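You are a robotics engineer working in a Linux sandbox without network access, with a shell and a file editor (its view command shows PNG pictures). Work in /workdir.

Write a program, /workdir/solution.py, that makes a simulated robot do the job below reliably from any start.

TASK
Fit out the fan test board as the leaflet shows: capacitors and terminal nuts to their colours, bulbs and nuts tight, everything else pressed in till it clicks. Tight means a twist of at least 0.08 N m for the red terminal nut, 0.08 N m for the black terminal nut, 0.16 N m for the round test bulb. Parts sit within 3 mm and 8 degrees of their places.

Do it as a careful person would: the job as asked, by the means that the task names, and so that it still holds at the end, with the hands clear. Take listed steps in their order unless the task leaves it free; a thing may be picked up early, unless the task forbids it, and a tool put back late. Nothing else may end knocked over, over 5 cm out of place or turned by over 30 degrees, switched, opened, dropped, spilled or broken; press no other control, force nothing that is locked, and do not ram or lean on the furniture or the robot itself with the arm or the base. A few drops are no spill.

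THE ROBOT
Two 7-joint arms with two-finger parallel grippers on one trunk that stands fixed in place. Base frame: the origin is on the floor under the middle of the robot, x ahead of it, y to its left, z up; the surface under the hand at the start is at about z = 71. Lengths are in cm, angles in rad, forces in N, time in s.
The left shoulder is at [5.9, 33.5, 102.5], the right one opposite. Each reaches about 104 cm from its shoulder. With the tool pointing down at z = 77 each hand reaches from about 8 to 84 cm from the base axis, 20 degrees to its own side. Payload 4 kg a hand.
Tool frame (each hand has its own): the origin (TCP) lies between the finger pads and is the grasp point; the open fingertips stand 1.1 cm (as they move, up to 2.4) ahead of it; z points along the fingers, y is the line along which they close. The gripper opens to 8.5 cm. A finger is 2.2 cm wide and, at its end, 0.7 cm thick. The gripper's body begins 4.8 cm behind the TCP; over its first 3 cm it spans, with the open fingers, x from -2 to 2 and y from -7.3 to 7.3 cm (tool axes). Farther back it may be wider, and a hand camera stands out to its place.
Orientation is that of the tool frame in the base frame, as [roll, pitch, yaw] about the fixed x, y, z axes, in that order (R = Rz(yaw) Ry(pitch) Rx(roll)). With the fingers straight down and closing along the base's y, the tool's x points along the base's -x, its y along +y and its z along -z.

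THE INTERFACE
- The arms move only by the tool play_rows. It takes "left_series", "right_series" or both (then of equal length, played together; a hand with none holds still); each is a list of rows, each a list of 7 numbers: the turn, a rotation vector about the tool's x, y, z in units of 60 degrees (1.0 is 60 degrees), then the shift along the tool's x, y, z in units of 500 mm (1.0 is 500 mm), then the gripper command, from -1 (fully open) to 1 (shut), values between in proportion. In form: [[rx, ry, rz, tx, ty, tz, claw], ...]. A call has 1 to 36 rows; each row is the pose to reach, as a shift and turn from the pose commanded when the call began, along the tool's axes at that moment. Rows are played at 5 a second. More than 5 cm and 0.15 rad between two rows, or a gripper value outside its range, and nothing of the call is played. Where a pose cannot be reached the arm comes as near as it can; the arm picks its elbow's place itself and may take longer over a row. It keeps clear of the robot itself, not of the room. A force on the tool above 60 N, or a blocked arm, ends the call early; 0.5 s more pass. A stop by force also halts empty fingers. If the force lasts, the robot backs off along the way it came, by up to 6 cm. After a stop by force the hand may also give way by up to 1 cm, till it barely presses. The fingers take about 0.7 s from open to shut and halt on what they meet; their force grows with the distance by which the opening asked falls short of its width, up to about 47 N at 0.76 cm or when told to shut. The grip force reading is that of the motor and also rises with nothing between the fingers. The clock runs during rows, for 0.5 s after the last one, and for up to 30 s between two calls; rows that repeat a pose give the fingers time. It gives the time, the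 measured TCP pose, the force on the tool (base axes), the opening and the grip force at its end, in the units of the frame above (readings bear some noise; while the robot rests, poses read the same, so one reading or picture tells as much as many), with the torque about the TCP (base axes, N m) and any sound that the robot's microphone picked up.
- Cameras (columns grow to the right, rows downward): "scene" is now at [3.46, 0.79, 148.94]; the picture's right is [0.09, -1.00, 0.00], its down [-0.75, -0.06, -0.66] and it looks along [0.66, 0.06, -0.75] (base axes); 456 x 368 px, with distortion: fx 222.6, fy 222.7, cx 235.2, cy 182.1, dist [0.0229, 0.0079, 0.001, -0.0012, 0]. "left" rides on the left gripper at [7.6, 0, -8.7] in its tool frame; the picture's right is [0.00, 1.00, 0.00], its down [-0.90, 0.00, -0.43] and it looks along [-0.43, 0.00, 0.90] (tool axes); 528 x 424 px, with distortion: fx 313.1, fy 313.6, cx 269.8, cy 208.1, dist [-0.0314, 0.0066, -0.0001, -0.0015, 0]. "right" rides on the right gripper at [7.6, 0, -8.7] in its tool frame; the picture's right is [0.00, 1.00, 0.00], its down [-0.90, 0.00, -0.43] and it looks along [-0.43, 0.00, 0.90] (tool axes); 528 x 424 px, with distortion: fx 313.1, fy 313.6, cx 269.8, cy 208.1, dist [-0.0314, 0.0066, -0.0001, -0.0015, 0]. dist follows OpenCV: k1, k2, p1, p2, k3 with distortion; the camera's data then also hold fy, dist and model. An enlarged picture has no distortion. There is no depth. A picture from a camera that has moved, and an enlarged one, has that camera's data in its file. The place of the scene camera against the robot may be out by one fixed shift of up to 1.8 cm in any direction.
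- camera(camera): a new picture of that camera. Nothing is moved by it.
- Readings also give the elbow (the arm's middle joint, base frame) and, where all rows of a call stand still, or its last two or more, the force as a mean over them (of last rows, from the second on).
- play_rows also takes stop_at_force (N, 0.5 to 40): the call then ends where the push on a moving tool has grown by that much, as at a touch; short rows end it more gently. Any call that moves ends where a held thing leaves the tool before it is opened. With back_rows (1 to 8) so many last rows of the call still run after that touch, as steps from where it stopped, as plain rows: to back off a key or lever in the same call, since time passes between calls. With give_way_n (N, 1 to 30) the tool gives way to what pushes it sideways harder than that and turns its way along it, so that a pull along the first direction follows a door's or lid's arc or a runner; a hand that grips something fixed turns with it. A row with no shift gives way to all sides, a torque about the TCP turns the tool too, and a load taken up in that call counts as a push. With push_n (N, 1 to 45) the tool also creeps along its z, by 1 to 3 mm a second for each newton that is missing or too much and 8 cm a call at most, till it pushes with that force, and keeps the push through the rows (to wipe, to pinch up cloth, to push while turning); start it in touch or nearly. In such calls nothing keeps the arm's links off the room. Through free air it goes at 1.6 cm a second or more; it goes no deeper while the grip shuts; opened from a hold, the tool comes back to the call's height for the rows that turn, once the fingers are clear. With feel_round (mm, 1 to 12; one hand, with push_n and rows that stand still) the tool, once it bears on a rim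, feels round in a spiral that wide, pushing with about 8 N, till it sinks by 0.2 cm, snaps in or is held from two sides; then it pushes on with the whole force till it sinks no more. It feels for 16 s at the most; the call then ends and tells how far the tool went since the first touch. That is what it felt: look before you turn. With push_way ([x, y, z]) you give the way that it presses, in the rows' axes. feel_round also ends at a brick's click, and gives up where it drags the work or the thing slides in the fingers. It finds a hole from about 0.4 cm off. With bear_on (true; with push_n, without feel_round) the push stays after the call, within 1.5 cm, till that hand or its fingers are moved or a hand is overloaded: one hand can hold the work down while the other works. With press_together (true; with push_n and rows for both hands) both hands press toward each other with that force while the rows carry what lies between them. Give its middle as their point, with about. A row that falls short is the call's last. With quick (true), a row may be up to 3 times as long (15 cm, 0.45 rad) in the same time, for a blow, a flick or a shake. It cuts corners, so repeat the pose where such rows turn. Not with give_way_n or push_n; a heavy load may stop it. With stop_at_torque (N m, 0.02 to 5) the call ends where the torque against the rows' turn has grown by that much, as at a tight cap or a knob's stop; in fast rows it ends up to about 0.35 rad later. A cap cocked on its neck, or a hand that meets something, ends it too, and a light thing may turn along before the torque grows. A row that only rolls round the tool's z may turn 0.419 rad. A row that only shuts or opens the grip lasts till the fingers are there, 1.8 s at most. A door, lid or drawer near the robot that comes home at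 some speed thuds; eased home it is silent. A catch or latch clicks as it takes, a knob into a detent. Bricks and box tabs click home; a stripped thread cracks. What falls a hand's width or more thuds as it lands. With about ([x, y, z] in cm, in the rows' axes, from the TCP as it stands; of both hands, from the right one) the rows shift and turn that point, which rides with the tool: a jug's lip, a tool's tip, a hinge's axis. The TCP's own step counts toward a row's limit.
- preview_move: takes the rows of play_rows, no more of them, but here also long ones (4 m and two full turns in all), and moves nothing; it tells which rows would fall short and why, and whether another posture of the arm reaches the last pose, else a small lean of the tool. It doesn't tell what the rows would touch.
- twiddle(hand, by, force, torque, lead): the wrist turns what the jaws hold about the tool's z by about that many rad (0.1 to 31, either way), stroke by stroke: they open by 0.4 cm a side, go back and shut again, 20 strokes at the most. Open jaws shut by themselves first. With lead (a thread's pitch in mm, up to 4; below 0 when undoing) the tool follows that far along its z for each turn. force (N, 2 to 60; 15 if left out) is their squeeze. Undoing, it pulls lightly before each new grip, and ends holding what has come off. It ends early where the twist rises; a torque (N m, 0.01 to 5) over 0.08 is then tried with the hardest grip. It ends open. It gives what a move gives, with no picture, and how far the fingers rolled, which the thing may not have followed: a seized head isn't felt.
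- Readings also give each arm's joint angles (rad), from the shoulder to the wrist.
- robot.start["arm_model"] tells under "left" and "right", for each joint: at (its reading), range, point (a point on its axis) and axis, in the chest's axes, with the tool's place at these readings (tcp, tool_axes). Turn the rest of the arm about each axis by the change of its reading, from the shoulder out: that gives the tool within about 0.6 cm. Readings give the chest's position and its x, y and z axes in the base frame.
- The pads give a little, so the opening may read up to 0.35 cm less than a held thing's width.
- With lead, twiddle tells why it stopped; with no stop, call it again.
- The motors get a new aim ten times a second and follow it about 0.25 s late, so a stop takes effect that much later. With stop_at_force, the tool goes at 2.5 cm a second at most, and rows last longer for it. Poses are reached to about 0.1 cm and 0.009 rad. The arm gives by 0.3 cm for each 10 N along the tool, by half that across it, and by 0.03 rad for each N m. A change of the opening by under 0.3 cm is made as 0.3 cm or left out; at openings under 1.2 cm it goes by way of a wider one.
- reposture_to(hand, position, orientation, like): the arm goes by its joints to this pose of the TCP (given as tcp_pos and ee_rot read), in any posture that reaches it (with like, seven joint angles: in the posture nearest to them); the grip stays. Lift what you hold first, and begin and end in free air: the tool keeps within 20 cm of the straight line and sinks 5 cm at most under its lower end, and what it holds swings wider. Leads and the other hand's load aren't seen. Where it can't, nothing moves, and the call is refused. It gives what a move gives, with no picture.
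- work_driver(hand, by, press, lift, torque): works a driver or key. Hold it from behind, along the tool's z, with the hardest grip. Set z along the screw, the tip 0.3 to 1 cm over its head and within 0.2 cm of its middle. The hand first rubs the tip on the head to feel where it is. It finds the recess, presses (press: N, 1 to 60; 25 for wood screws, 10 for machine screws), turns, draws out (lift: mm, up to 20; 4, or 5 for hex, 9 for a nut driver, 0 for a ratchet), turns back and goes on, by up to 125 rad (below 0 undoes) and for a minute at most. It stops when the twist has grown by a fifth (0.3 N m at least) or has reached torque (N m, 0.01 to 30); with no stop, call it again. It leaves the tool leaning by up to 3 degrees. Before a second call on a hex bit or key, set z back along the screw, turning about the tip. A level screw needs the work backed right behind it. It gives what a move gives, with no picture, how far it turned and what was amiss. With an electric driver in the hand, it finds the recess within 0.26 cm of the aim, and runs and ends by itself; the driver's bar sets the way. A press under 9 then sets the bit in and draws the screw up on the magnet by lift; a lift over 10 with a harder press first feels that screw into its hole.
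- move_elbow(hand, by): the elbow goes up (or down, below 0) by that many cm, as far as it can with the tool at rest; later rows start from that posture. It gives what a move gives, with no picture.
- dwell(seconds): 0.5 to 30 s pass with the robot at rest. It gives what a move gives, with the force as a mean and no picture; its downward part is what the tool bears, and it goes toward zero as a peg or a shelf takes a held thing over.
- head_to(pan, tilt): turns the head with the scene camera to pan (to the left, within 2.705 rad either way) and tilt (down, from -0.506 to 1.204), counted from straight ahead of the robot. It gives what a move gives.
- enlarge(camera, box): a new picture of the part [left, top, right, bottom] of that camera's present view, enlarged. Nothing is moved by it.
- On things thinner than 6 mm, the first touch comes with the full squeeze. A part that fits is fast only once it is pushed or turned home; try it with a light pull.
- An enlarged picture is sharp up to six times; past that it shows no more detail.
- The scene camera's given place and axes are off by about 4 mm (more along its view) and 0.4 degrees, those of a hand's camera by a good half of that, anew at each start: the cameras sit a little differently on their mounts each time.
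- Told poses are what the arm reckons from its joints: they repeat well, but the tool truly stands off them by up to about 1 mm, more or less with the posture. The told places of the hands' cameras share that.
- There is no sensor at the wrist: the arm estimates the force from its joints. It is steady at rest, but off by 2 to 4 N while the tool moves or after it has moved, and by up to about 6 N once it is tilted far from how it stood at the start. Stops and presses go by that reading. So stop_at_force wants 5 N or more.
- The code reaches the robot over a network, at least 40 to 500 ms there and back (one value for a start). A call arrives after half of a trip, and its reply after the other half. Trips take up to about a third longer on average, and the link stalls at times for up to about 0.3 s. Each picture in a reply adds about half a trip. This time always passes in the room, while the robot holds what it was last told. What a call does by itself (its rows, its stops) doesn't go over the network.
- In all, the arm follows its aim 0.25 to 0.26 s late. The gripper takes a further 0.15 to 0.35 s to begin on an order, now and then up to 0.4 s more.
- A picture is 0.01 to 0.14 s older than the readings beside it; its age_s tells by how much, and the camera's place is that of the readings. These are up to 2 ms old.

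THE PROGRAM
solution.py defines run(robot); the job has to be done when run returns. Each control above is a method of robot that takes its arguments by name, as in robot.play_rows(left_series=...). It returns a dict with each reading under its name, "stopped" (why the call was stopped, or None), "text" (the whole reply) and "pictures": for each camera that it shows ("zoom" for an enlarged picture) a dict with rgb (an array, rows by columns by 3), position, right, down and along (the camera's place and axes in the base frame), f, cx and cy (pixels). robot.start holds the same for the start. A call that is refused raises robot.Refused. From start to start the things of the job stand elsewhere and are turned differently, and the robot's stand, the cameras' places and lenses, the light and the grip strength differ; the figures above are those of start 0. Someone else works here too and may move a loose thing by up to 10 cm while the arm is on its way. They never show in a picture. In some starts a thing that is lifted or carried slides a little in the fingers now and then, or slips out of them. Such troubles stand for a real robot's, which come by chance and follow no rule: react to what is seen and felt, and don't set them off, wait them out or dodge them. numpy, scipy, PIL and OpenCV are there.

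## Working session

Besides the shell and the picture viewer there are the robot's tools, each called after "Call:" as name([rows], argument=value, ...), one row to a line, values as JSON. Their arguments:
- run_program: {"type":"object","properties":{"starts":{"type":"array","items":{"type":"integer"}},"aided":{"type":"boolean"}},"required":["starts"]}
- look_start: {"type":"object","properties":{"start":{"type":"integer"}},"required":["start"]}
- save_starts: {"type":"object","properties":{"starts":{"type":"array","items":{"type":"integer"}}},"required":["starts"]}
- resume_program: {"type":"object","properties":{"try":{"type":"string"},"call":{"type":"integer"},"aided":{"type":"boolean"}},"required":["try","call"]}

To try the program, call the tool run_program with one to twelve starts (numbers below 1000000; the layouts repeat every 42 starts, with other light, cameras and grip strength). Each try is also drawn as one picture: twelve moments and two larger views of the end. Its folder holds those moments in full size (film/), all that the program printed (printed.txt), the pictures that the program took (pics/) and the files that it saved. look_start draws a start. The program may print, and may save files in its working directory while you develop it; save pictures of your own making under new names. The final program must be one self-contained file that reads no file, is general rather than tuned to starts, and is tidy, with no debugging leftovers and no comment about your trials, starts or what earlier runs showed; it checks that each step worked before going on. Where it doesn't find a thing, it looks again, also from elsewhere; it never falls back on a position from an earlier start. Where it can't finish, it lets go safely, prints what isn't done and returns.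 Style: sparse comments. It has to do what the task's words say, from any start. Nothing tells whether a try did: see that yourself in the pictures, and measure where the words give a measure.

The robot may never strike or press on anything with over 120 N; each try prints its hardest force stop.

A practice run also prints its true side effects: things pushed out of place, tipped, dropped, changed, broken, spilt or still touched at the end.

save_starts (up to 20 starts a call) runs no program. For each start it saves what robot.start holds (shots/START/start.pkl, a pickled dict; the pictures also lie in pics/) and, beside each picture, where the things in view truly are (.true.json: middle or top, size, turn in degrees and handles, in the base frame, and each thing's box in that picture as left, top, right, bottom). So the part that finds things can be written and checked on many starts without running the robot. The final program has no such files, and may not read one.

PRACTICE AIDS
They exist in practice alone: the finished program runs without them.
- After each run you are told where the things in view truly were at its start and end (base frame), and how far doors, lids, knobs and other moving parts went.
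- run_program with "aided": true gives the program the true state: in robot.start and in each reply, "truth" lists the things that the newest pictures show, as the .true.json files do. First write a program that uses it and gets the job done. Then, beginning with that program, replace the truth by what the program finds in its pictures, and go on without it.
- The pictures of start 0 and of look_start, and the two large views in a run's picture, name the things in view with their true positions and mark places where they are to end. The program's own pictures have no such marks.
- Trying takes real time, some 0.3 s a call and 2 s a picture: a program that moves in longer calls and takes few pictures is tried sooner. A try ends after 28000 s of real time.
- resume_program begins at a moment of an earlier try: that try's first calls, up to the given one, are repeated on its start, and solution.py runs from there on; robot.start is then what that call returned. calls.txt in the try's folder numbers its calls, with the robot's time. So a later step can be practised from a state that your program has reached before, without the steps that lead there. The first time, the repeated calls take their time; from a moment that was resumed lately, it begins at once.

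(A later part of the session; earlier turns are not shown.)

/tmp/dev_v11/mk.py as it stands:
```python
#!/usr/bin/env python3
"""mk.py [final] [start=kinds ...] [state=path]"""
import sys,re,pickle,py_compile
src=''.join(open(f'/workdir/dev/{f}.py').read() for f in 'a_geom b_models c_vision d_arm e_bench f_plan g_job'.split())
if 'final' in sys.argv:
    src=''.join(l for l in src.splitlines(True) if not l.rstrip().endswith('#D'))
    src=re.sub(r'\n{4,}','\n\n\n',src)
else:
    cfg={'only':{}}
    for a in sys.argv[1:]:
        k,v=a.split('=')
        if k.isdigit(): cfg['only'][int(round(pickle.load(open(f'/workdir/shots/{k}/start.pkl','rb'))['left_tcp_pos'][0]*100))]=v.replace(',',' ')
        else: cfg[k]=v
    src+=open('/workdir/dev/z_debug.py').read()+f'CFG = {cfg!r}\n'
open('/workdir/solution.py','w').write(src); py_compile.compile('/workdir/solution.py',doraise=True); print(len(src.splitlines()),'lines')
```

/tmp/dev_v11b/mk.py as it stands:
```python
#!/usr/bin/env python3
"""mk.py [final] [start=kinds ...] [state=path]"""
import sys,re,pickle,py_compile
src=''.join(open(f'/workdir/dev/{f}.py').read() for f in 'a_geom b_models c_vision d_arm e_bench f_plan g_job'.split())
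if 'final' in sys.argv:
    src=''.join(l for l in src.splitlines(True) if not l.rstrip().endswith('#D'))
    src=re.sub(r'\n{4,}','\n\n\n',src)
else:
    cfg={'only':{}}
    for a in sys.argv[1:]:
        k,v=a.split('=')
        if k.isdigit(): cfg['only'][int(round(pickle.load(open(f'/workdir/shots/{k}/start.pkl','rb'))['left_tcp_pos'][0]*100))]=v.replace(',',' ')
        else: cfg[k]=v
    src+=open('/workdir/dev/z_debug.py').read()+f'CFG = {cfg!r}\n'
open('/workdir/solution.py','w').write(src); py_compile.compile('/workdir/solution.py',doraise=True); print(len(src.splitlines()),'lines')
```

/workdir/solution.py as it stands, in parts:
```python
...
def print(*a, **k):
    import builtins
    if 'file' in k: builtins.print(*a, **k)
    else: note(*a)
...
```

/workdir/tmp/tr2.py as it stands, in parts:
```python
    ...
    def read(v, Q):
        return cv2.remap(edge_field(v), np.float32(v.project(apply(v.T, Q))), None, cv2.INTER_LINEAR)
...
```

```bash
cd /workdir && ls && ls dev tmp | head -100 && wc -l dev/*.py && ls runs | tail -20
```

```text
__pycache__
data
dev
pics
runs
shots
solution.py
start0
tmp
dev:
a_geom.py
b_models.py
c_vision.py
d_arm.py
ds.py
e_bench.py
f_plan.py
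g_job.py
lg.sh
lib.py
measure.py
mini.py
mk.py
mk.sh
mont.py
off.py
ortho.py
replay.py
z_debug.py
zm.py

tmp:
a.png
b.png
b1.py
b2.py
b3.py
bulbs.pkl
cand0.pkl
cand1.pkl
col.py
dd0.pkl
dd1.pkl
dev_015
dev_018
ends.py
err.py
errs.pkl
exp.py
exp1.py
f.txt
failed.py
feat.pkl
final_v11.py
fusefelt.py
g2.py
hand.py
held.py
insp.py
insp2.py
insp3.py
l137.py
l137b.py
land_gap_bulb_2.pkl
land_gap_bulb_6.pkl
land_gap_fuse_1.pkl
land_gap_lens_2.pkl
land_gap_lens_3.pkl
land_gap_lens_4.pkl
land_gap_lens_5.pkl
land_gap_lens_6.pkl
land_gap_lens_7.pkl
land_gap_link_0.pkl
land_gap_link_1.pkl
land_gap_link_2.pkl
land_gap_link_3.pkl
land_gap_link_5.pkl
land_gap_link_6.pkl
land_gap_link_7.pkl
land_gap_nut_2.pkl
land_gap_nut_4.pkl
land_mat_capacitor_0.pkl
land_mat_fuse_7.pkl
land_mat_knob_7.pkl
land_mat_lens_6.pkl
land_mat_link_0.pkl
land_mat_link_1.pkl
land_mat_link_4.pkl
land_mat_link_5.pkl
land_plate_bulb_0.pkl
land_plate_bulb_4.pkl
land_plate_bulb_6.pkl
land_plate_bulb_8.pkl
land_plate_capacitor_2.pkl
land_plate_fuse_1.pkl
land_plate_fuse_10.pkl
land_plate_fuse_2.pkl
land_plate_fuse_5.pkl
land_plate_fuse_6.pkl
land_plate_fuse_7.pkl
land_plate_fuse_8.pkl
land_plate_knob_11.pkl
land_plate_lens_10.pkl
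land_plate_lens_4.pkl
land_plate_lens_5.pkl
land_plate_lens_7.pkl
land_plate_link_0.pkl
land_plate_link_1.pkl
land_plate_link_6.pkl
   279 dev/a_geom.py
   185 dev/b_models.py
   362 dev/c_vision.py
   279 dev/d_arm.py
     7 dev/ds.py
   281 dev/e_bench.py
   539 dev/f_plan.py
   711 dev/g_job.py
    38 dev/lib.py
    84 dev/measure.py
    47 dev/mini.py
    15 dev/mk.py
    14 dev/mont.py
    18 dev/off.py
    13 dev/ortho.py
    18 dev/replay.py
    72 dev/z_debug.py
    10 dev/zm.py
  2972 total
031_start150
031_start151
031_start153
031_start154
031_start155
031_start156
031_start157
031_start190
031_start196
032_start32
032_start33
032_start34
032_start35
032_start36
032_start37
032_start38
032_start39
032_start40
032_start41
034_start41
```

```bash
cd /workdir && cat dev/g_job.py
```

```text
# ---------------------------------------------------------------- the job

# Per side, from the bench's middle: where the camera stands, what it looks at, and how the hand is turned.
SURVEY = {"right": [((-20, -30, 32), (-9, -30), 0), ((-4, -42, 32), (-7, -32), 0), ((3, -40, 32), (11, -32), 0),
                    ((-8, -32, 32), (11, -30), 0), ((1, -20, 32), (10, -28), 0), ((1, -26, 32), (-7, -28), 0),
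                    ((-12, -12, 32), (-11, -18), 0), ((-8, -8, 32), (0, 0), 70), ((-3, -2, 19), (-1, -6), 85),
                    ((-8, -2, 32), (0, 0), -70), ((-3, -8, 19), (-1, -4), -85)],
          "left": [((-20, 30, 32), (-9, 30), 0), ((-4, 42, 32), (-7, 32), 0), ((-4, 38, 32), (6, 32), 0),
                   ((2, 22, 32), (5, 30), 0), ((1, 26, 32), (-7, 28), 0), ((-10, 24, 32), (4, 30), 0),
                   ((-12, 12, 32), (-11, 18), 0), ((-8, 8, 32), (0, 0), -70), ((-3, -2, 19), (-1, 2), -85),
                   ((-8, 2, 32), (0, 0), 70), ((-3, 4, 19), (-1, 0), 85)]}
STOCK = {"right": list(KINDS)[:8], "left": list(KINDS)[8:]}
ON_TABLE = belief((1, 1, 0.02), (0.001, 0.001, 0.1))
TROUBLE = (Setback, ArithmeticError, LookupError, ValueError)


def squeeze(kind, width):
    """The opening to ask for: shut, but gentle on glass."""
    return width - 0.6 if kind.name == "bulb" and width > 2.8 else 0.0


def on_table(T):
    """The board's pose, level and standing on the table."""
    return pose(frame(EZ, T[:3, 1]), (*T[:2, 3], TABLE_HEIGHT + BOARD_HEIGHT))


def swivel(T, axis, by):
    """Poses that turn the tool clockwise about an upright axis."""
    n = int(abs(by) / 0.12) + 1
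    return [pose(about(EZ, -by * k / n), axis) @ moved(T, -axis) for k in range(1, n + 1)]


class Fitter:
    def __init__(self, robot):
        self.robot, self.jobs, self.readings = robot, jobs(), dict(robot.start, clicked=False)
        self.arms = [Arm(robot, side, self.readings) for side in ("left", "right")]
        self.bench = Bench(self.jobs)

    @property
    def clicked(self):
        return self.readings["clicked"]

    def other(self, arm):
        return self.arms[self.arms[0] is arm]

    def go(self, arm, goal, relief, opening=None, needed=True):
        """Takes an arm to the goal, with the other one out of its way unless that holds a part."""
        if not self.other(arm).part:
            self.other(arm).park(relief)
        if opening is not None:
            arm.rise(relief)
            arm.opening = opening
        if not arm.travel(goal, relief) and needed:
            raise Setback(f"the {arm.side} arm does not reach its goal")

    def view_from(self, arm, eye, target, relief, roll=0):
        self.go(arm, arm.viewpoint(eye, target, relief, roll), relief, needed=False)
        return arm.view()

    # ------------------------------------------------------------ finding things

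    def find_board(self):
        """Finds the board, the right mat and the leaflet roughly with the head's camera."""
        picture, (pan, tilt) = self.robot.start["pictures"]["scene"], self.robot.start["head pan, tilt"]
        found = []
        for aside in (0, 0.3, -0.3, 0.6, -0.6):
            view = View(picture, balance=white_balance(picture["rgb"]))
            found.append((*locate(BOARD, "plate", on_table(shift(62, 0)), [view], 24, 180), view))
            note('board', found[-1][0], found[-1][1][:3, 3], RATIO)  #D
            if found[-1][0] > 0.2:
                break
            for arm in self.arms:
                arm.move(moved(arm.T, arm.rest[:3, 3] - arm.T[:3, 3]))
            self.robot.head_to(pan=pan + aside, tilt=tilt)
            picture = self.robot.camera(camera="scene")["pictures"]["scene"]
        score, board, view = max(found, key=first_of)
        if score < 0.1:
            raise Setback("the board is not to be found")
        self.bench.board = on_table(board)
        beside = shift(*on_table(board)[:3, 3] + MAT_PLACES["right"])
        self.bench.take_bearings(locate(MATS["right"], "mat", beside, [view], 12, 12, [(BOARD, board)])[1])
        behind = moved(self.bench.origin, LEAFLET_PLACE)
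        score, leaflet = locate(LEAFLET, "white", behind, [view], 9, 12, [(BOARD, board)])
        self.bench.leaflet = moved(leaflet if score > 0.2 else behind, -EX)  # a little nearer, to be safe
        note('origin', self.bench.origin[:3, 3], 'leaflet', score, (leaflet - self.bench.origin)[:2, 3])  #D

    def calibrate(self, arm, views):
        """Fits the board together with the error of the camera's mount, and takes the plate as a grey card."""
        before = views[0].T
        board = locate(BOARD, "plate", self.bench.board, [views[k] for k in (6, 7, 9)], 4, 6)[1]
        for spans in ((0.8, 0.6, 0.45, 0.3), (0.3, 0.2, 0.15, 0.1)):
            board = fit(BOARD, on_table(board), views, spans, ON_TABLE, every=2, mount=belief(0.3, 0.004))
        arm.mount = arm.mount @ inv(before) @ views[0].T
        plate = apply(board, BOARD.skin[BOARD.skin[:, 6] == COLOURS.index("plate"), :3])
        light = np.log(np.vstack([v.colours(plate[v.clear(plate, [])]) for v in views]) + 1)
        arm.balance = np.exp((-0.045, 0, 0.043) - np.median(light - light.mean(1, keepdims=True), 0))
        for view in views:
            view.rgb *= np.float32(arm.balance)
        self.bench.board = on_table(board)
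        note('calib', arm.side, (inv(before) @ views[0].T)[:3, 3], rotvec((inv(before) @ views[0].T)[:3, :3]) / DEG, board[:3, 3], eul(board), judge(BOARD, board, views))  #D

    def survey(self, arm):
        bench, relief = self.bench, Relief(self.bench)
        views = [self.view_from(arm, apply(bench.origin, np.array(eye)),
                                apply(bench.origin, np.array([*target, -BOARD_HEIGHT])), relief, roll)
                 for eye, target, roll in SURVEY[arm.side]]
        self.calibrate(arm, views)
        beside = moved(bench.origin, MAT_PLACES[arm.side])
        bench.mats[arm.side] = locate(MATS[arm.side], "mat", beside, views[:6], 7, 180, [(BOARD, bench.board)])[1]
        before = bench.origin
        bench.take_bearings(bench.mats["right"])
        bench.leaflet = bench.origin @ inv(before) @ bench.leaflet
        note('mat', bench.mats[arm.side][:3, 3], RATIO, 'origin', bench.origin[:3, 3])  #D
        bench.sort_out(views, bench.origin[:3, 3] + (0, 24 * arm.link.side, 0), 26, STOCK[arm.side], False)
        note('found', *[f'{p.kind.name[:5]}{p.centre.round(1)}{p.score:.2f}' if p.T is not None else p.kind.name + ' MISSING' for p in bench.parts if p.kind.name in STOCK[arm.side]])  #D
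        snap('survey', views[:7], bench.things())  #D

    def take_stock(self):
        if restore(self): return  #D
        self.find_board()
        for arm in reversed(self.arms):
            self.survey(arm)

    def inspect(self, spot, radius):
        """Looks at a patch of the bench from four sides and brings what is known of it up to date."""
        bench, relief = self.bench, Relief(self.bench)
        spot = np.array([*spot[:2], bench.table])
        arm = self.arms[int(spot[1] < 0)]
        arm.rise(relief)
        arm.opening = 8.5
        views = [self.view_from(arm, spot + (x, y, 22 + radius), spot, relief)
                 for x, y in ((-13, 0), (-3, -10), (4, 0), (-3, 10))]
        others = bench.things()[1:]
        board = fit(BOARD, on_table(bench.board), views, (0.8, 0.6, 0.45, 0.3, 0.2, 0.15), ON_TABLE, others, 2)
        if judge(BOARD, board, views, others) > max(0.2, judge(BOARD, bench.board, views, others)) + 0.05:
            note('  board moved', (board - bench.board)[:3, 3], eul(board))  #D
            bench.board = on_table(board)
        bench.check_mats(views, spot)
        bench.sort_out(views, spot, radius, KINDS, True)
        note('inspect', spot, 'missing', [p.kind.name for p in bench.parts if p.T is None and p.bay is None])  #D
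        snap('inspect', views, bench.things())  #D

    def seek(self, part):
        """Looks for a missing part all over the bench, first where it is likeliest."""
        near = part.last_seen
        if near is None:
            near = apply(self.bench.origin, np.array([0, 28 if part.kind.name in STOCK["left"] else -28, 0]))
        spots = [apply(self.bench.origin, np.array([x, y, 0])) for x in (-11, 7) for y in (-38, -19, 0, 19, 38)]
        for spot in sorted(spots, key=lambda s: np.linalg.norm(s - near)):
            self.inspect(spot, 13)
            if any(p.kind is part.kind for p in self.bench.loose()):
                return
        self.bench.false_finds.clear()
        for alike in self.bench.loose():
            if alike.kind.colour == part.kind.colour:  # it may be the missing part, taken for another
                alike.lose()
        raise Missing(f"no {part.kind.name} is to be found")

    def check_grasp(self, arm):
        """Measures how the part sits in the fingers; tells whether that is much as it was taken to be."""
        part, kind, others, believed = arm.part, arm.part.kind, self.bench.things(), arm.load
        view = arm.view(apply(believed, kind.shape.middle), kind.shape.reach + 0.7)
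        doubt, expected = arm.doubt, [believed] + [arm.T @ inv(arm.planned.G)] * (arm.doubt == "failed")
        if doubt != "new":
            expected[0] = view.T @ inv(arm.sight[0].T) @ arm.sight[1]
            if has_slid(kind.shape, *arm.sight, view):
                doubt = "knocked" if doubt else "slid"
            if doubt and kind.name == "bulb" and arm.width < 3.6:
                doubt = "swung"
        found = fit_held(kind, expected, arm.T, arm.width, view, others, doubt)
        T = right_way_round(part, found, view, others)
        note('  in hand', judge(kind.shape, T, [view], others, kind.colour), arm.doubt, doubt, np.round(GATE, 2) if arm.doubt != 'new' else '', np.round(RATIO, 1), (apply(T, kind.shape.middle) - apply(believed, kind.shape.middle)) @ arm.T[:3, :3], (rotvec(T[:3, :3] @ believed[:3, :3].T) @ arm.T[:3, :3] / DEG).round(1), 'SLID' * int(doubt != arm.doubt or np.any(np.greater(kind.differ(believed, T), (0.17, 0.06)))))  #D
        snap('hand', [view], [(kind.shape, T)], others)  #D
        arm.grasp, arm.doubt = Grasps(inv(T) @ arm.T, arm.grasp.width, arm.grasp.flaw), None
        if doubt not in (None, "touched") or T is not found:
            arm.sight = view, T
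        if T is not found:
            arm.planned = arm.grasp
        return np.all(np.less(kind.differ(believed, T), (0.3, 0.1)))

    def check_board(self, arm, job, radius):
        """Measures where the board is, around the job's place and as this camera sees it."""
        bench = self.bench
        held = [(arm.part.shape, arm.load)] if arm.part else []
        view = arm.view(apply(bench.board @ job.seat, job.depth * EZ), radius, held)
        others = bench.things()[1:]
        score, board, wide = 0.0, bench.board, (0.7, 0.5, 0.35) if radius > 5 else ()
        for turned in (0, -4, 4, -9, 9) if wide else (0,):
            T = on_table(bench.board @ job.seat @ pose(about(EZ, turned * DEG)) @ inv(job.seat))
            T = close_fit(BOARD, T, view, others, belief((1, 1, 0.04), (0.002, 0.002, 0.02)), wide)
            score, board = max((score, board), (judge(BOARD, T, [view], others) - 0.08 * bool(turned), T), key=first_of)
            if score > 0.4:
                break
        note('  board', score, (board @ job.seat - bench.board @ job.seat)[:3, 3], eul(board)[2])  #D
        snap('board', [view], [(BOARD, board), *held], others)  #D
        if score > 0.15:
            bench.board = board
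        elif wide:
            self.find_board_again(arm)

    def find_board_again(self, arm):
        bench, relief, before = self.bench, Relief(self.bench), self.bench.board
        views = [self.view_from(arm, before[:3, 3] + (-8, y, 36), before[:3, 3], relief) for y in (-6, 6)]
        score, board = locate(BOARD, "plate", on_table(before), views, 13, 30, bench.things()[1:])
        note('  board again', score, board[:3, 3], eul(board))  #D
        if score > 0.15:
            bench.board = on_table(board)
        raise Setback("the board was not where it had been")

    # ------------------------------------------------------------ moving parts

    def shut(self, arm, part, grasp):
        """Closes the fingers on a part; tells whether they found its width."""
        arm.grip(squeeze(part.kind, grasp.width))
        if not -0.4 < arm.width - grasp.width < 0.3:
            note('  BAD WIDTH', arm.width, grasp.width)  #D
            arm.grip(max(arm.width, grasp.width) + 0.6)
            part.bad_holds.append(grasp)
            return False
        arm.part, arm.grasp, arm.planned, arm.doubt = part, grasp, grasp, "new"
        part.held = part.handled = True
        return True

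    def let_go(self, arm, slack=0.4):
        arm.part = None
        arm.grip(arm.width + 2 * slack)

    def draw_out(self, arm):
        arm.move(moved(arm.T, 2.2 * straight_up(arm.T)), 0.6)

    def reach_down(self, arm, goal, relief):
        """Brings the open fingers down round a part; tells whether nothing was in their way."""
        near = moved(goal, 1.8 * straight_up(goal))
        self.go(arm, moved(near, EZ * max(0.8, relief.lift(near, arm.cloud(), 0.7))), relief)
        return arm.creep(near) and arm.creep(goal, 0.3)

    def pick(self, part, step):
        """Takes a part, unless a close look shows it so far off that the step has to be planned anew."""
        arm, kind, relief, others = step.arm, part.kind, Relief(self.bench), self.bench.things(part)
        opening, watch = step.grasp.width + 2 * step.slack, step.T @ step.grasp.G @ shift(z=-5.5)
        self.go(arm, moved(watch, EZ * relief.lift(watch, hand_cloud(float(step.grasp.width), 0.5))), relief, opening)
        view = arm.view(part.centre, kind.shape.reach + 2)
        tries = [close_fit(kind.shape, step.T, view, others, belief((0.5, 0.5, 0.07), (0.07, 0.07, 0.3)), wide)
                 for wide in ((), (0.45, 0.35, 0.3))]
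        T = right_way_round(part, max(tries, key=lambda U: support(kind.shape, U, view, others)), view, others)
        note('  sees', judge(kind.shape, T, [view], others, kind.colour), np.round(kind.differ(step.T, T), 2))  #D
        snap('pick', [view], [(kind.shape, T)], others)  #D
        score = judge(kind.shape, T, [view], others, kind.colour)
        if score < max(0.1, DOUBTFUL / (1 + part.setbacks)):
            self.bench.miss(part, score)
            raise Setback(f"the {kind.name} is not where it was")
        part.T = T
        if np.any(np.greater(kind.differ(step.T, T), np.array([0.35, 0.12]) * (0.3 + 1.4 * step.slack))):
            return
        if not (self.reach_down(arm, T @ step.grasp.G, relief) and self.shut(arm, part, step.grasp)):
            self.draw_out(arm)
            part.bad_holds.append(step.grasp)
            self.bench.miss(part, score)
            raise Setback(f"the fingers missed the {kind.name}")
        arm.grasp = Grasps(step.grasp.G @ shift(*(inv(T @ step.grasp.G) @ arm.T)[:3, 3] * (1, 0, 1)),
                           step.grasp.width, step.grasp.flaw)
< truncated lines 264-429 >
...2 * np.abs(tilts))
        relief, poses = Relief(bench, job.part), job.seat @ pose(yaws(30 if job.kind.round else 90))
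        costs = np.array([hold_costs(arm, relief, bench.board @ poses, tips, 47, 2.0, (0.0,))[0] for arm in self.arms])
        costs += [[[0.003 * gap(arm.T, bench.board @ job.seat)[0] + 0.1 * gap(arm.T, bench.board @ T @ tips.G[0])[1]]
                   for T in poses] for arm in self.arms]
        if not np.isfinite(costs.min()):
            return
        side, turned, k = np.unravel_index(costs.argmin(), costs.shape)
        arm, home = self.arms[side], poses[turned] @ tips.G[k]
        self.go(arm, bench.board @ shift(z=job.depth + 4) @ home, Relief(bench), 4.0)
        self.check_board(arm, job, 8)
        arm.opening = 0.0
        arm.creep(bench.board @ shift(z=job.proud + 0.7) @ home)
        arm.creep(bench.board @ shift(z=-0.9) @ home, 0.2)
        touch = (inv(bench.board) @ arm.T - home)[2, 3]
        note('  thumb touches', touch, 'expected', job.proud)  #D
        for force in (35, 40, 45):
            if not self.clicked and -0.6 < touch < job.depth - job.entry + 0.25:
                arm.press(force)
                note('  THUMB', job.kind.name, arm.side, tilts[k], force, (inv(bench.board) @ arm.T - home)[:3, 3], self.clicked, arm.reading('contact_force'))  #D
        if touch > -0.6:
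            arm.press(3)
        job.done, job.proud = self.clicked, float(np.clip((inv(bench.board) @ arm.T - home)[2, 3], 0, job.depth))
        arm.move(bench.board @ shift(z=job.depth + 4) @ home, 1.5)
        if touch <= -0.6 and not job.done:
            self.give_up_place(job, "is not in its place")

    def catch_thread(self, arm, job, relief):
        """Turns the held part under light pressure, so that a light pull no longer lifts it."""
        axis, globe = (self.bench.board @ job.seat)[:3, 3], job.kind.shape.globe
        for _ in range(2):
            if globe:  # the socket holds the foot, so the bulb stands straight once its globe is over the middle
                arm.push(5, line_to(arm.T, moved(arm.T, (axis - apply(arm.load, globe[1])) * (1, 1, 0)), 0.1))
            start, pivot = arm.T, axis if globe else arm.load[:3, 3]
            ahead = np.array(swivel(start, pivot, np.clip(arm.roll_left, 0.05, 2.2)))
            free = np.isfinite(relief.crowding(ahead, hand_cloud(float(arm.grasp.width), 0.35)))
            free[:4] = True
            arm.push(7, [start, *ahead[:np.argmin([*(free & arm.link.is_steady(ahead)), False])]])
            arm.press(3)
            note('  THREAD', gap(start, arm.T)[1], 'height', self.height(arm, job), (axis - apply(arm.load, job.kind.shape.middle))[:2])  #D
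            if not self.has_entered(arm, job) or arm.is_held_down():
                break
            arm.play(swivel(arm.T, pivot, -gap(start, arm.T)[1]))
            arm.creep(moved(start, -0.5 * EZ), 0.12)
        if not self.has_entered(arm, job):
            raise Setback(f"the thread of the {job.kind.name} does not catch")
        self.leave_in_place(arm, job)

    def screw(self, job):
        """Turns a threaded part down, stroke by stroke, till the twist shows that it is tight."""
        bench, relief, is_nut = self.bench, Relief(self.bench, job.part), job.kind.family == "nut"
        plans = [(*strokes(arm, relief, bench.board @ job.seat, TURNING[job.kind.family]), arm) for arm in self.arms]
        _, grasp, first, last, arm = min(plans, key=lambda plan: plan[0] + 0.003 * gap(plan[4].T, bench.board)[0])
        if grasp is None:
            raise Setback(f"no hand can turn the {job.kind.name}")
        note('  turn', arm.side, first, last, _, round(angle(grasp.G[:3, 2], -EZ) / DEG))  #D

        def hold(by=0.0):
            height = max(0.0, job.proud - job.turned / (2 * np.pi) * job.pitch)
            return bench.board @ job.seat @ pose(about(EZ, first - by), height * EZ) @ grasp.G

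        def sweep(start, end):
            angles = np.linspace(start, end, int(abs(end - start) / (0.38 if is_nut else 0.12)) + 2)[1:]
            if is_nut:
                return [arm.T @ pose(about(EZ, a - start)) for a in angles]
            return [moved(hold(a), -EZ * max(0, a - start) / (2 * np.pi) * job.pitch) for a in angles]

        self.go(arm, moved(hold((first - last) / 2), 5 * EZ), Relief(bench), grasp.width + 0.7)
        arm.play(swivel(arm.T, (bench.board @ job.seat)[:3, 3], (last - first) / 2))  # winds the wrist the right way
        self.check_board(arm, job, 8)
        if not self.reach_down(arm, hold(), Relief(bench)):
            return self.draw_out(arm)
        stops, limit = 0, job.turned + 1.6 * job.run
        while job.turned < limit:
            before = arm.T
            if is_nut and job.turned > job.run + 2:
                reply = arm.call("twiddle", hand=arm.side, by=min(first - last, 2.0), lead=10 * job.pitch, torque=0.16)
                job.done, by = "torque asked" in str(reply["stopped"]), reply.get("fingers rolled", 0)
                arm.opening = grasp.width + 0.7
            else:
                arm.grip(grasp.width - (0.4 if is_nut else 0.6))
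                if abs(arm.width - grasp.width) > 0.36:
                    arm.grip(grasp.width + 0.7)
                    break
                before, rows = arm.T, sweep(0, np.clip(arm.roll_left, 0.3, first - last))
                why = arm.play(rows) if is_nut else arm.play(rows, stop_at_torque=0.35)
                by = (0.4 - rotvec(arm.T[:3, :3] @ before[:3, :3].T)[2]) % (2 * np.pi) - 0.4
                stops = stops + 1 if why and by < 0.6 else 0
                job.done = not is_nut and by < 0.25 and stops >= (2 if job.turned > 0.95 * job.run else 4)
                note('  STROKE', by, job.turned, arm.T[2, 3] - hold()[2, 3], arm.width, arm.reading('moment'), arm.reading('contact_force'), arm.reading('grasp_force'))  #D
                is_jammed = np.linalg.norm(arm.reading("contact_force")) > 16
                arm.grip(grasp.width + 0.7)
                if is_jammed and not job.done:
                    break
            job.turned += max(by, 0.3)
            if job.done:
                break
            arm.play(sweep((0.4 - rotvec(arm.T[:3, :3] @ hold()[:3, :3].T)[2]) % (2 * np.pi) - 0.4, 0))
            arm.move(hold())
        note('  SCREWED', job.kind.name, job.turned, job.done)  #D
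        arm.move(moved(arm.T, 5 * EZ), 1)

    def tug(self, job):
        """Takes hold of a part that would not go home and pulls lightly: if it is loose, it comes out again."""
        bench, part = self.bench, job.part
        part.T = bench.board @ job.seat
        planner = Planner(self.arms, bench, part, job)
        arm = min(self.arms, key=lambda arm: planner.seat_costs[arm].min())
        grasp = planner.grasps[planner.seat_costs[arm].argmin()]
        place = shift(z=job.proud) @ inv(bench.board) @ planner.seating(arm, single(grasp))[1][0] @ grasp.G
        self.go(arm, bench.board @ shift(z=5) @ place, Relief(bench), grasp.width + 0.7)
        self.check_board(arm, job, 8)
        if not (self.reach_down(arm, bench.board @ place, Relief(bench)) and self.shut(arm, part, grasp)):
            self.draw_out(arm)
            self.give_up_place(job, "does not stand as it should")
        if arm.is_held_down():
            job.done = not job.pitch and job.proud < 0.2
            self.let_go(arm, 0.35)
            part.held = False
        else:
            job.part = part.bay = None
        self.draw_out(arm)

    # ------------------------------------------------------------ the order of work

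    def choose(self, job):
        """The part of the job's kind that is easiest to fit, and how to take it."""
        bench = self.bench
        for part in bench.parts:
            if part.T is None and part.astray:
                part.astray = False
                self.inspect(part.last_seen, 13)
        if not any(p.kind is job.kind for p in bench.loose()):
            self.seek(next(p for p in bench.parts if p.kind is job.kind and p.bay is None))
        for part in bench.loose():
            if job.takes(part.kind, part.T, bench.board):
                job.receive(part, bench.board)
                raise Setback(f"the {part.kind.name} already stands in its place")
        plans = [(p, Planner(self.arms, bench, p, job).from_rest(p.T)) for p in bench.loose() if p.kind is job.kind]
        return min(plans, key=lambda plan: plan[1].cost + plan[0].setbacks)

    def make_room(self, part, step, job):
        """For a part that is hard to take or to fit: what to move to a clearing first, if that is the better way."""
        planner, seat = Planner(self.arms, self.bench, part, job), (self.bench.board @ job.seat)[:3, 3]
        shifted, fitting = planner.to_clearing(), min(costs.min() for costs in planner.seat_costs.values())
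        ways = [(step.cost, part, step), (shifted.cost + max(4.5, fitting), part, shifted)]
        for near in self.bench.loose():
            if near is not part and np.linalg.norm(near.centre - [part.centre, seat], axis=1).min() < 8:
                shifted = Planner(self.arms, self.bench, near, job).to_clearing()
                freed = Planner(self.arms, self.bench, part, job, near).from_rest(part.T)
                ways.append((shifted.cost + freed.cost + 1.5, near, shifted))
        note('  ways', [(round(float(c), 1), p.kind.name) for c, p, _ in ways])  #D
        return min(ways, key=first_of)[1:]

    def work_free(self, part, job):
        """For a part that no proper grasp reaches: slides it free, or gives a makeshift way to lift it out."""
        planner, phase = Planner(self.arms, self.bench, part, job), part.setbacks % 3
        step = planner.rescue() if phase == 1 else Step()
        if step.action or phase != 2 and self.nudge(part, planner):
            return step
        eased = Planner(self.arms, self.bench, part, job)
        eased.relief.relax(min(0.35, 0.1 + 0.05 * part.setbacks))
        step = min(eased.to_clearing(), eased.rescue())
        note('  RELAXED', part.setbacks, step.cost)  #D
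        if step.action or phase == 2 and self.nudge(part, planner):
            return step
        part.lose()
        raise Setback(f"there is no way to take the {part.kind.name}")

    def fetch(self, job):
        part, step = self.choose(job)
        if step.cost > 6.5:
            part, step = self.make_room(part, step, job)
        if not step.action:
            step = self.work_free(part, job)
        if not step.action:
            return
        plan_note(job, step)  #D
        self.pick(part, step)
        if step.action == "shift" and part.held:
            self.put_aside(step.arm)
            part.setbacks += 1

    def bring(self, job):
        """Takes a part of the job's kind to its place, a step at a time."""
        for _ in range(16):
            arm = next((arm for arm in self.arms if arm.part), None)
            if arm is None:
                self.fetch(job)
                continue
            planner = Planner(self.arms, self.bench, arm.part, job)
            step = planner.from_hand(arm) if arm.part.kind is job.kind else Step()
            plan_note(job, step)  #D
            self.readings["clicked"] = False
            if not step.action:
                arm.part.bad_holds.append(arm.grasp)
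                self.put_aside(arm)
            elif step.action == "hand over":
                self.hand_over(arm, step, planner)
            elif step.action == "set down":
                self.set_down(arm, step, planner.relief)
            elif self.insert(arm, job, step, planner.relief):
                return self.catch_thread(arm, job, planner.relief) if job.pitch else self.press_in(arm, job)
        raise Setback(f"the {job.kind.name} does not get to its place")

    def recover(self, job, afresh):
        """Gives up a part that has slipped out and gets the hands clear; afresh also puts a held part down."""
        for arm in self.arms:
            part, arm.part = arm.part, None
            if part:
                arm.grip(arm.opening)
                part.T = arm.load
                in_place = job.takes(part.kind, part.T, self.bench.board)
                if in_place and (not arm.pinches or self.clicked or arm.is_held_down()):
                    arm.part, job.done = part, self.clicked
                    self.leave_in_place(arm, job)
                elif arm.pinches:
                    arm.part, arm.doubt = part, "failed" if arm.doubt != "new" else "new"
                else:
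                    part.lose()
            arm.rise(Relief(self.bench))
        for arm in self.arms:
            if arm.part and afresh:
                part = arm.part
                part.bad_holds.append(arm.grasp)
                self.put_aside(arm)
                if part.T is not None:
                    part.lose()

    def work(self, job):
        checkpoint(self, job)  #D
        self.readings["clicked"] = False
        deadline = self.readings["time"] + 900
        for attempt in range(8):
            try:
                if job.part is None:
                    self.bring(job)
                for step in (self.screw if job.pitch else self.thumb, self.tug):
                    if not job.done:
                        step(job)
            except TROUBLE as trouble:
                note('SETBACK', trouble if isinstance(trouble, Setback) else traceback.format_exc())  #D
                job.trouble = trouble
                with contextlib.suppress(*TROUBLE):
                    self.recover(job, attempt % 2 == 1)
                if isinstance(trouble, Missing):
                    return
            if job.done or self.readings["time"] > deadline:
                return

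    def stand_back(self):
        """Puts down whatever is held and takes the hands clear."""
        for arm in self.arms:
            with contextlib.suppress(*TROUBLE):
                if arm.part:
                    self.put_aside(arm)
            with contextlib.suppress(*TROUBLE):
                arm.rise(Relief(self.bench))
                arm.opening = arm.opening if arm.part else 8.5
                arm.park(Relief(self.bench))

    def run(self):
        try:
            self.take_stock()
            regulator = next(job for job in self.jobs if job.kind.name == "regulator")
            twice_each = [job for job in self.jobs for _ in range(2)]
            for job in twice_each + self.jobs:  # only what fails twice is put off till the end
                if skip(job): continue  #D
                if not job.done and (job.kind.name != "knob" or regulator.part):
                    self.work(job)
        except Setback as setback:
            print(setback)
        checkpoint(self, None)  #D
        if self.bench.board is not None:
            self.stand_back()
        for job in self.jobs:
            if not job.done:
                print("Not done:", job, f"({job.trouble})" if job.trouble else "")


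def run(robot):
    begin(robot)  #D
    Fitter(robot).run()
```

```bash
cd /workdir && python3 dev/mk.py && python3 -c "import ast;ast.parse(open('solution.py').read());print('ok')" && wc -l solution.py && sed -n 262,432p dev/g_job.py
```

```text
2709 lines
ok
2709 solution.py
        arm.grasp = Grasps(step.grasp.G @ shift(*(inv(T @ step.grasp.G) @ arm.T)[:3, 3] * (1, 0, 1)),
                           step.grasp.width, step.grasp.flaw)
        self.check_grasp(arm)
        self.draw_out(arm)
        arm.rise(Relief(self.bench))

    def aim(self, giver, taker, grasp):
        """Where the taker has to go, by its own view of the part, and the grasp that it gets there."""
        kind, shape, believed = giver.part.kind, giver.part.shape, giver.load
        view = taker.view(apply(believed, shape.middle), shape.reach + 1.5, [giver.blind])
        T = close_fit(shape, believed, view, (), belief((0.15, 0.15, 0.07), 0.015, view.T[:3, :3]), (0.3,))
        note('  taker sees', judge(shape, T, [view], (), kind.colour), (apply(T, shape.middle) - apply(believed, shape.middle)) @ taker.T[:3, :3])  #D
        snap('taker', [view], [(shape, T)])  #D
        if judge(shape, T, [view], (), kind.colour) > 0.25:
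            return T @ grasp.G, grasp
        if kind.name != "bulb" or giver.width > 3.6:
            return believed @ grasp.G, grasp
        T = fit_held(kind, [believed], giver.T, giver.width, view, (), "swung")
        note('  SWUNG', judge(shape, T, [view], (), kind.colour), np.round(kind.differ(T, believed), 2))  #D
        goal = moved(believed @ grasp.G, apply(T, shape.globe[1]) - apply(believed, shape.globe[1]))
        return goal, Grasps(inv(T) @ goal, grasp.width, grasp.flaw)

    def hand_over(self, giver, step, planner):
        taker, part, relief = step.arm, giver.part, planner.relief
        spot = planner.meeting(giver, giver.grasp, taker, step.grasp)
        if spot is None:
            part.bad_holds.append(step.grasp)
            raise Setback("the hands cannot meet")
        self.go(giver, spot @ giver.grasp.G, relief)
        if not self.check_grasp(giver):
            return
        self.go(taker, giver.load @ step.grasp.G @ shift(z=-13), relief, step.grasp.width + 0.9)
        taker.move(giver.load @ step.grasp.G @ shift(z=-5), 2, stop_at_force=10)
        goal, grasp = self.aim(giver, taker, step.grasp)
        if not (taker.creep(goal @ shift(z=-2)) and taker.creep(goal, 0.3) and self.shut(taker, part, grasp)):
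            taker.move(goal @ shift(z=-12), 1.5)
            taker.park(relief)
            part.bad_holds.append(step.grasp)
            raise Setback(f"the {taker.side} hand missed the {part.kind.name}")
        self.let_go(giver)
        giver.move(giver.T @ shift(z=-10), 1.2)
        giver.park(relief)
        self.check_grasp(taker)

    def set_down(self, arm, step, relief):
        part = arm.part
        self.go(arm, moved(step.T @ arm.grasp.G, 2.5 * EZ), relief)
        self.check_grasp(arm)
        if arm.creep(moved(step.T @ arm.grasp.G, 0.5 * EZ)):
            arm.creep(moved(step.T @ arm.grasp.G, -0.6 * EZ), 0.12, 6)
        part.T, part.held = moved(arm.load, EZ * (step.T - arm.load)[2, 3]), False
        self.let_go(arm, 0.5)
        self.draw_out(arm)

    def put_aside(self, arm):
        """Puts the held part down out of the way: in a proper rest if it can, else just as it hangs."""
        part = arm.part
        planner = Planner(self.arms, self.bench, part, None)
        step = planner.aside(arm, arm.grasp)
        plan_note(None, step)  #D
        if step.action:
            return self.set_down(arm, step, planner.relief)
        goal = pose(FINGERS_DOWN, planner.clearing())
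        self.go(arm, moved(goal, EZ * planner.relief.lift(goal, arm.cloud())), planner.relief)
        arm.creep(goal, 0.2, 6)
        part.T, part.held = arm.load, False
        part.lose()
        self.let_go(arm, 0.8)
        self.draw_out(arm)

    def nudge(self, part, planner):
        """Slides a hemmed-in part free; tells whether there was a way to."""
        arm, start, way = planner.nudge()
        if arm is None:
            return False
        note(' > nudge', arm.side, start[:3, 3], way)  #D
        relief = Relief(self.bench)
        self.go(arm, moved(start, EZ * relief.lift(start, hand_cloud(0, 0.0))), relief, 0.0)
        if arm.creep(start, 0.3):
            arm.creep(moved(start, way), 0.2, 10)
            arm.move(moved(arm.T, -0.4 * unit(way)))
        part.T = moved(part.T, way)
        part.lose()
        return True

    # ------------------------------------------------------------ fitting parts

    def height(self, arm, job):
        """How far the held part's foot is above the rim of its place."""
        return (inv(self.bench.board @ job.seat) @ arm.load)[2, 3] - job.depth

    def has_entered(self, arm, job, pressed=False):
        """Whether the held part stands in its place, neither on the rim nor deeper than it could be."""
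        T = inv(self.bench.board @ job.seat) @ arm.load
        return ((-0.3 if pressed else job.catch) < T[2, 3] < job.depth - job.entry
                and np.hypot(*T[:2, 3]) < 0.75 and angle(T[:3, 2], EZ) < 15 * DEG)

    def insert(self, arm, job, step, relief):
        """Starts the held part into its place; tells whether it stayed in the fingers as planned."""
        bench, seat = self.bench, inv(self.bench.board) @ step.T

        def over(height):
            return bench.board @ shift(z=job.depth + height) @ seat @ arm.grasp.G

        self.go(arm, over(2.5 + relief.lift(over(2.5), arm.cloud(), 0.7)), relief)
        if not self.check_grasp(arm):
            return False
        self.check_board(arm, job, 8)
        for attempt in range(3):
            if not arm.creep(over(0.8)):
                break
            if not self.check_grasp(arm):
                arm.rise(relief)
                return False
            self.check_board(arm, job, 4.5)
            arm.move(over(0.45))
            arm.move(over(0.25))
            note('  aim', (arm.T - over(0.25))[:3, 3], gap(arm.T, over(0.25))[1] / DEG)  #D
            arm.creep(over(-job.depth - 0.2), 0.12)
            note('  TOUCH', job.kind.name, self.height(arm, job), 'of', job.depth, (arm.T - over(0))[:2, 3])  #D
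            if 0.33 < self.height(arm, job) < 0.75:  # the rim was met early
                arm.lower_load(self.height(arm, job) - 0.15)
            if self.height(arm, job) > -job.entry and not self.clicked:
                arm.push(10, [arm.T] * 5, feel_round=3 + attempt)
                arm.press(3)
                note('  FELT', self.height(arm, job), (arm.T - over(0))[:2, 3])  #D
                if self.has_entered(arm, job) and not self.clicked:
                    arm.doubt = "touched"
                    self.check_grasp(arm)
            if self.clicked and not job.pitch or self.has_entered(arm, job):
                return True
            arm.doubt = "failed"
            arm.move(moved(arm.T, EZ * max(0.5, 0.3 - self.height(arm, job))), 0.5)
        raise Setback(f"the {job.kind.name} does not go in")

    def leave_in_place(self, arm, job):
        arm.part.T = arm.load
        job.receive(arm.part, self.bench.board)
        self.let_go(arm, 0.35)
        self.draw_out(arm)

    def give_up_place(self, job, why):
        part, job.part = job.part, None
        part.T = self.bench.board @ job.seat
        part.lose()
        raise Setback(f"the {job.kind.name} {why}")

    def press_in(self, arm, job):
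        """Presses the held part home as hard as the grip bears."""
        if not self.clicked:
            arm.press(26)
            note('  PUSHED', job.kind.name, (inv(self.bench.board @ job.seat) @ arm.load)[:3, 3], angle(arm.load[:3, 2], EZ) / DEG, self.clicked, arm.reading('contact_force'))  #D
            arm.press(3)
        if not self.clicked:
            arm.doubt = "touched"
            self.check_grasp(arm)
            if not self.has_entered(arm, job, True):
                raise Setback(f"the {job.kind.name} slid in the fingers")
        job.done = self.clicked
        self.leave_in_place(arm, job)

    def thumb(self, job):
        """Presses on the part's top with shut fingers till it clicks."""
        bench, shape = self.bench, job.kind.shape
        tilts = np.array([0, 15, -15, 30, -30])
        R = about(EY, tilts * DEG) @ FINGERS_DOWN
        edge = np.stack([0.9 * np.sign(-R[:, 2, 0].round(3)), 0 * tilts, fingertip(0) + 0 * tilts], 1)
        tips = Grasps(pose(R, shape.high[2] * EZ - np.einsum("nij,nj->ni", R, edge)), 0 * tilts, 0.02 * np.abs(tilts))
        relief, poses = Relief(bench, job.part), job.seat @ pose(yaws(30 if job.kind.round else 90))
        costs = np.array([hold_costs(arm, relief, bench.board @ poses, tips, 47, 2.0, (0.0,))[0] for arm in self.arms])
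        costs += [[[0.003 * gap(arm.T, bench.board @ job.seat)[0] + 0.1 * gap(arm.T, bench.board @ T @ tips.G[0])[1]]
```

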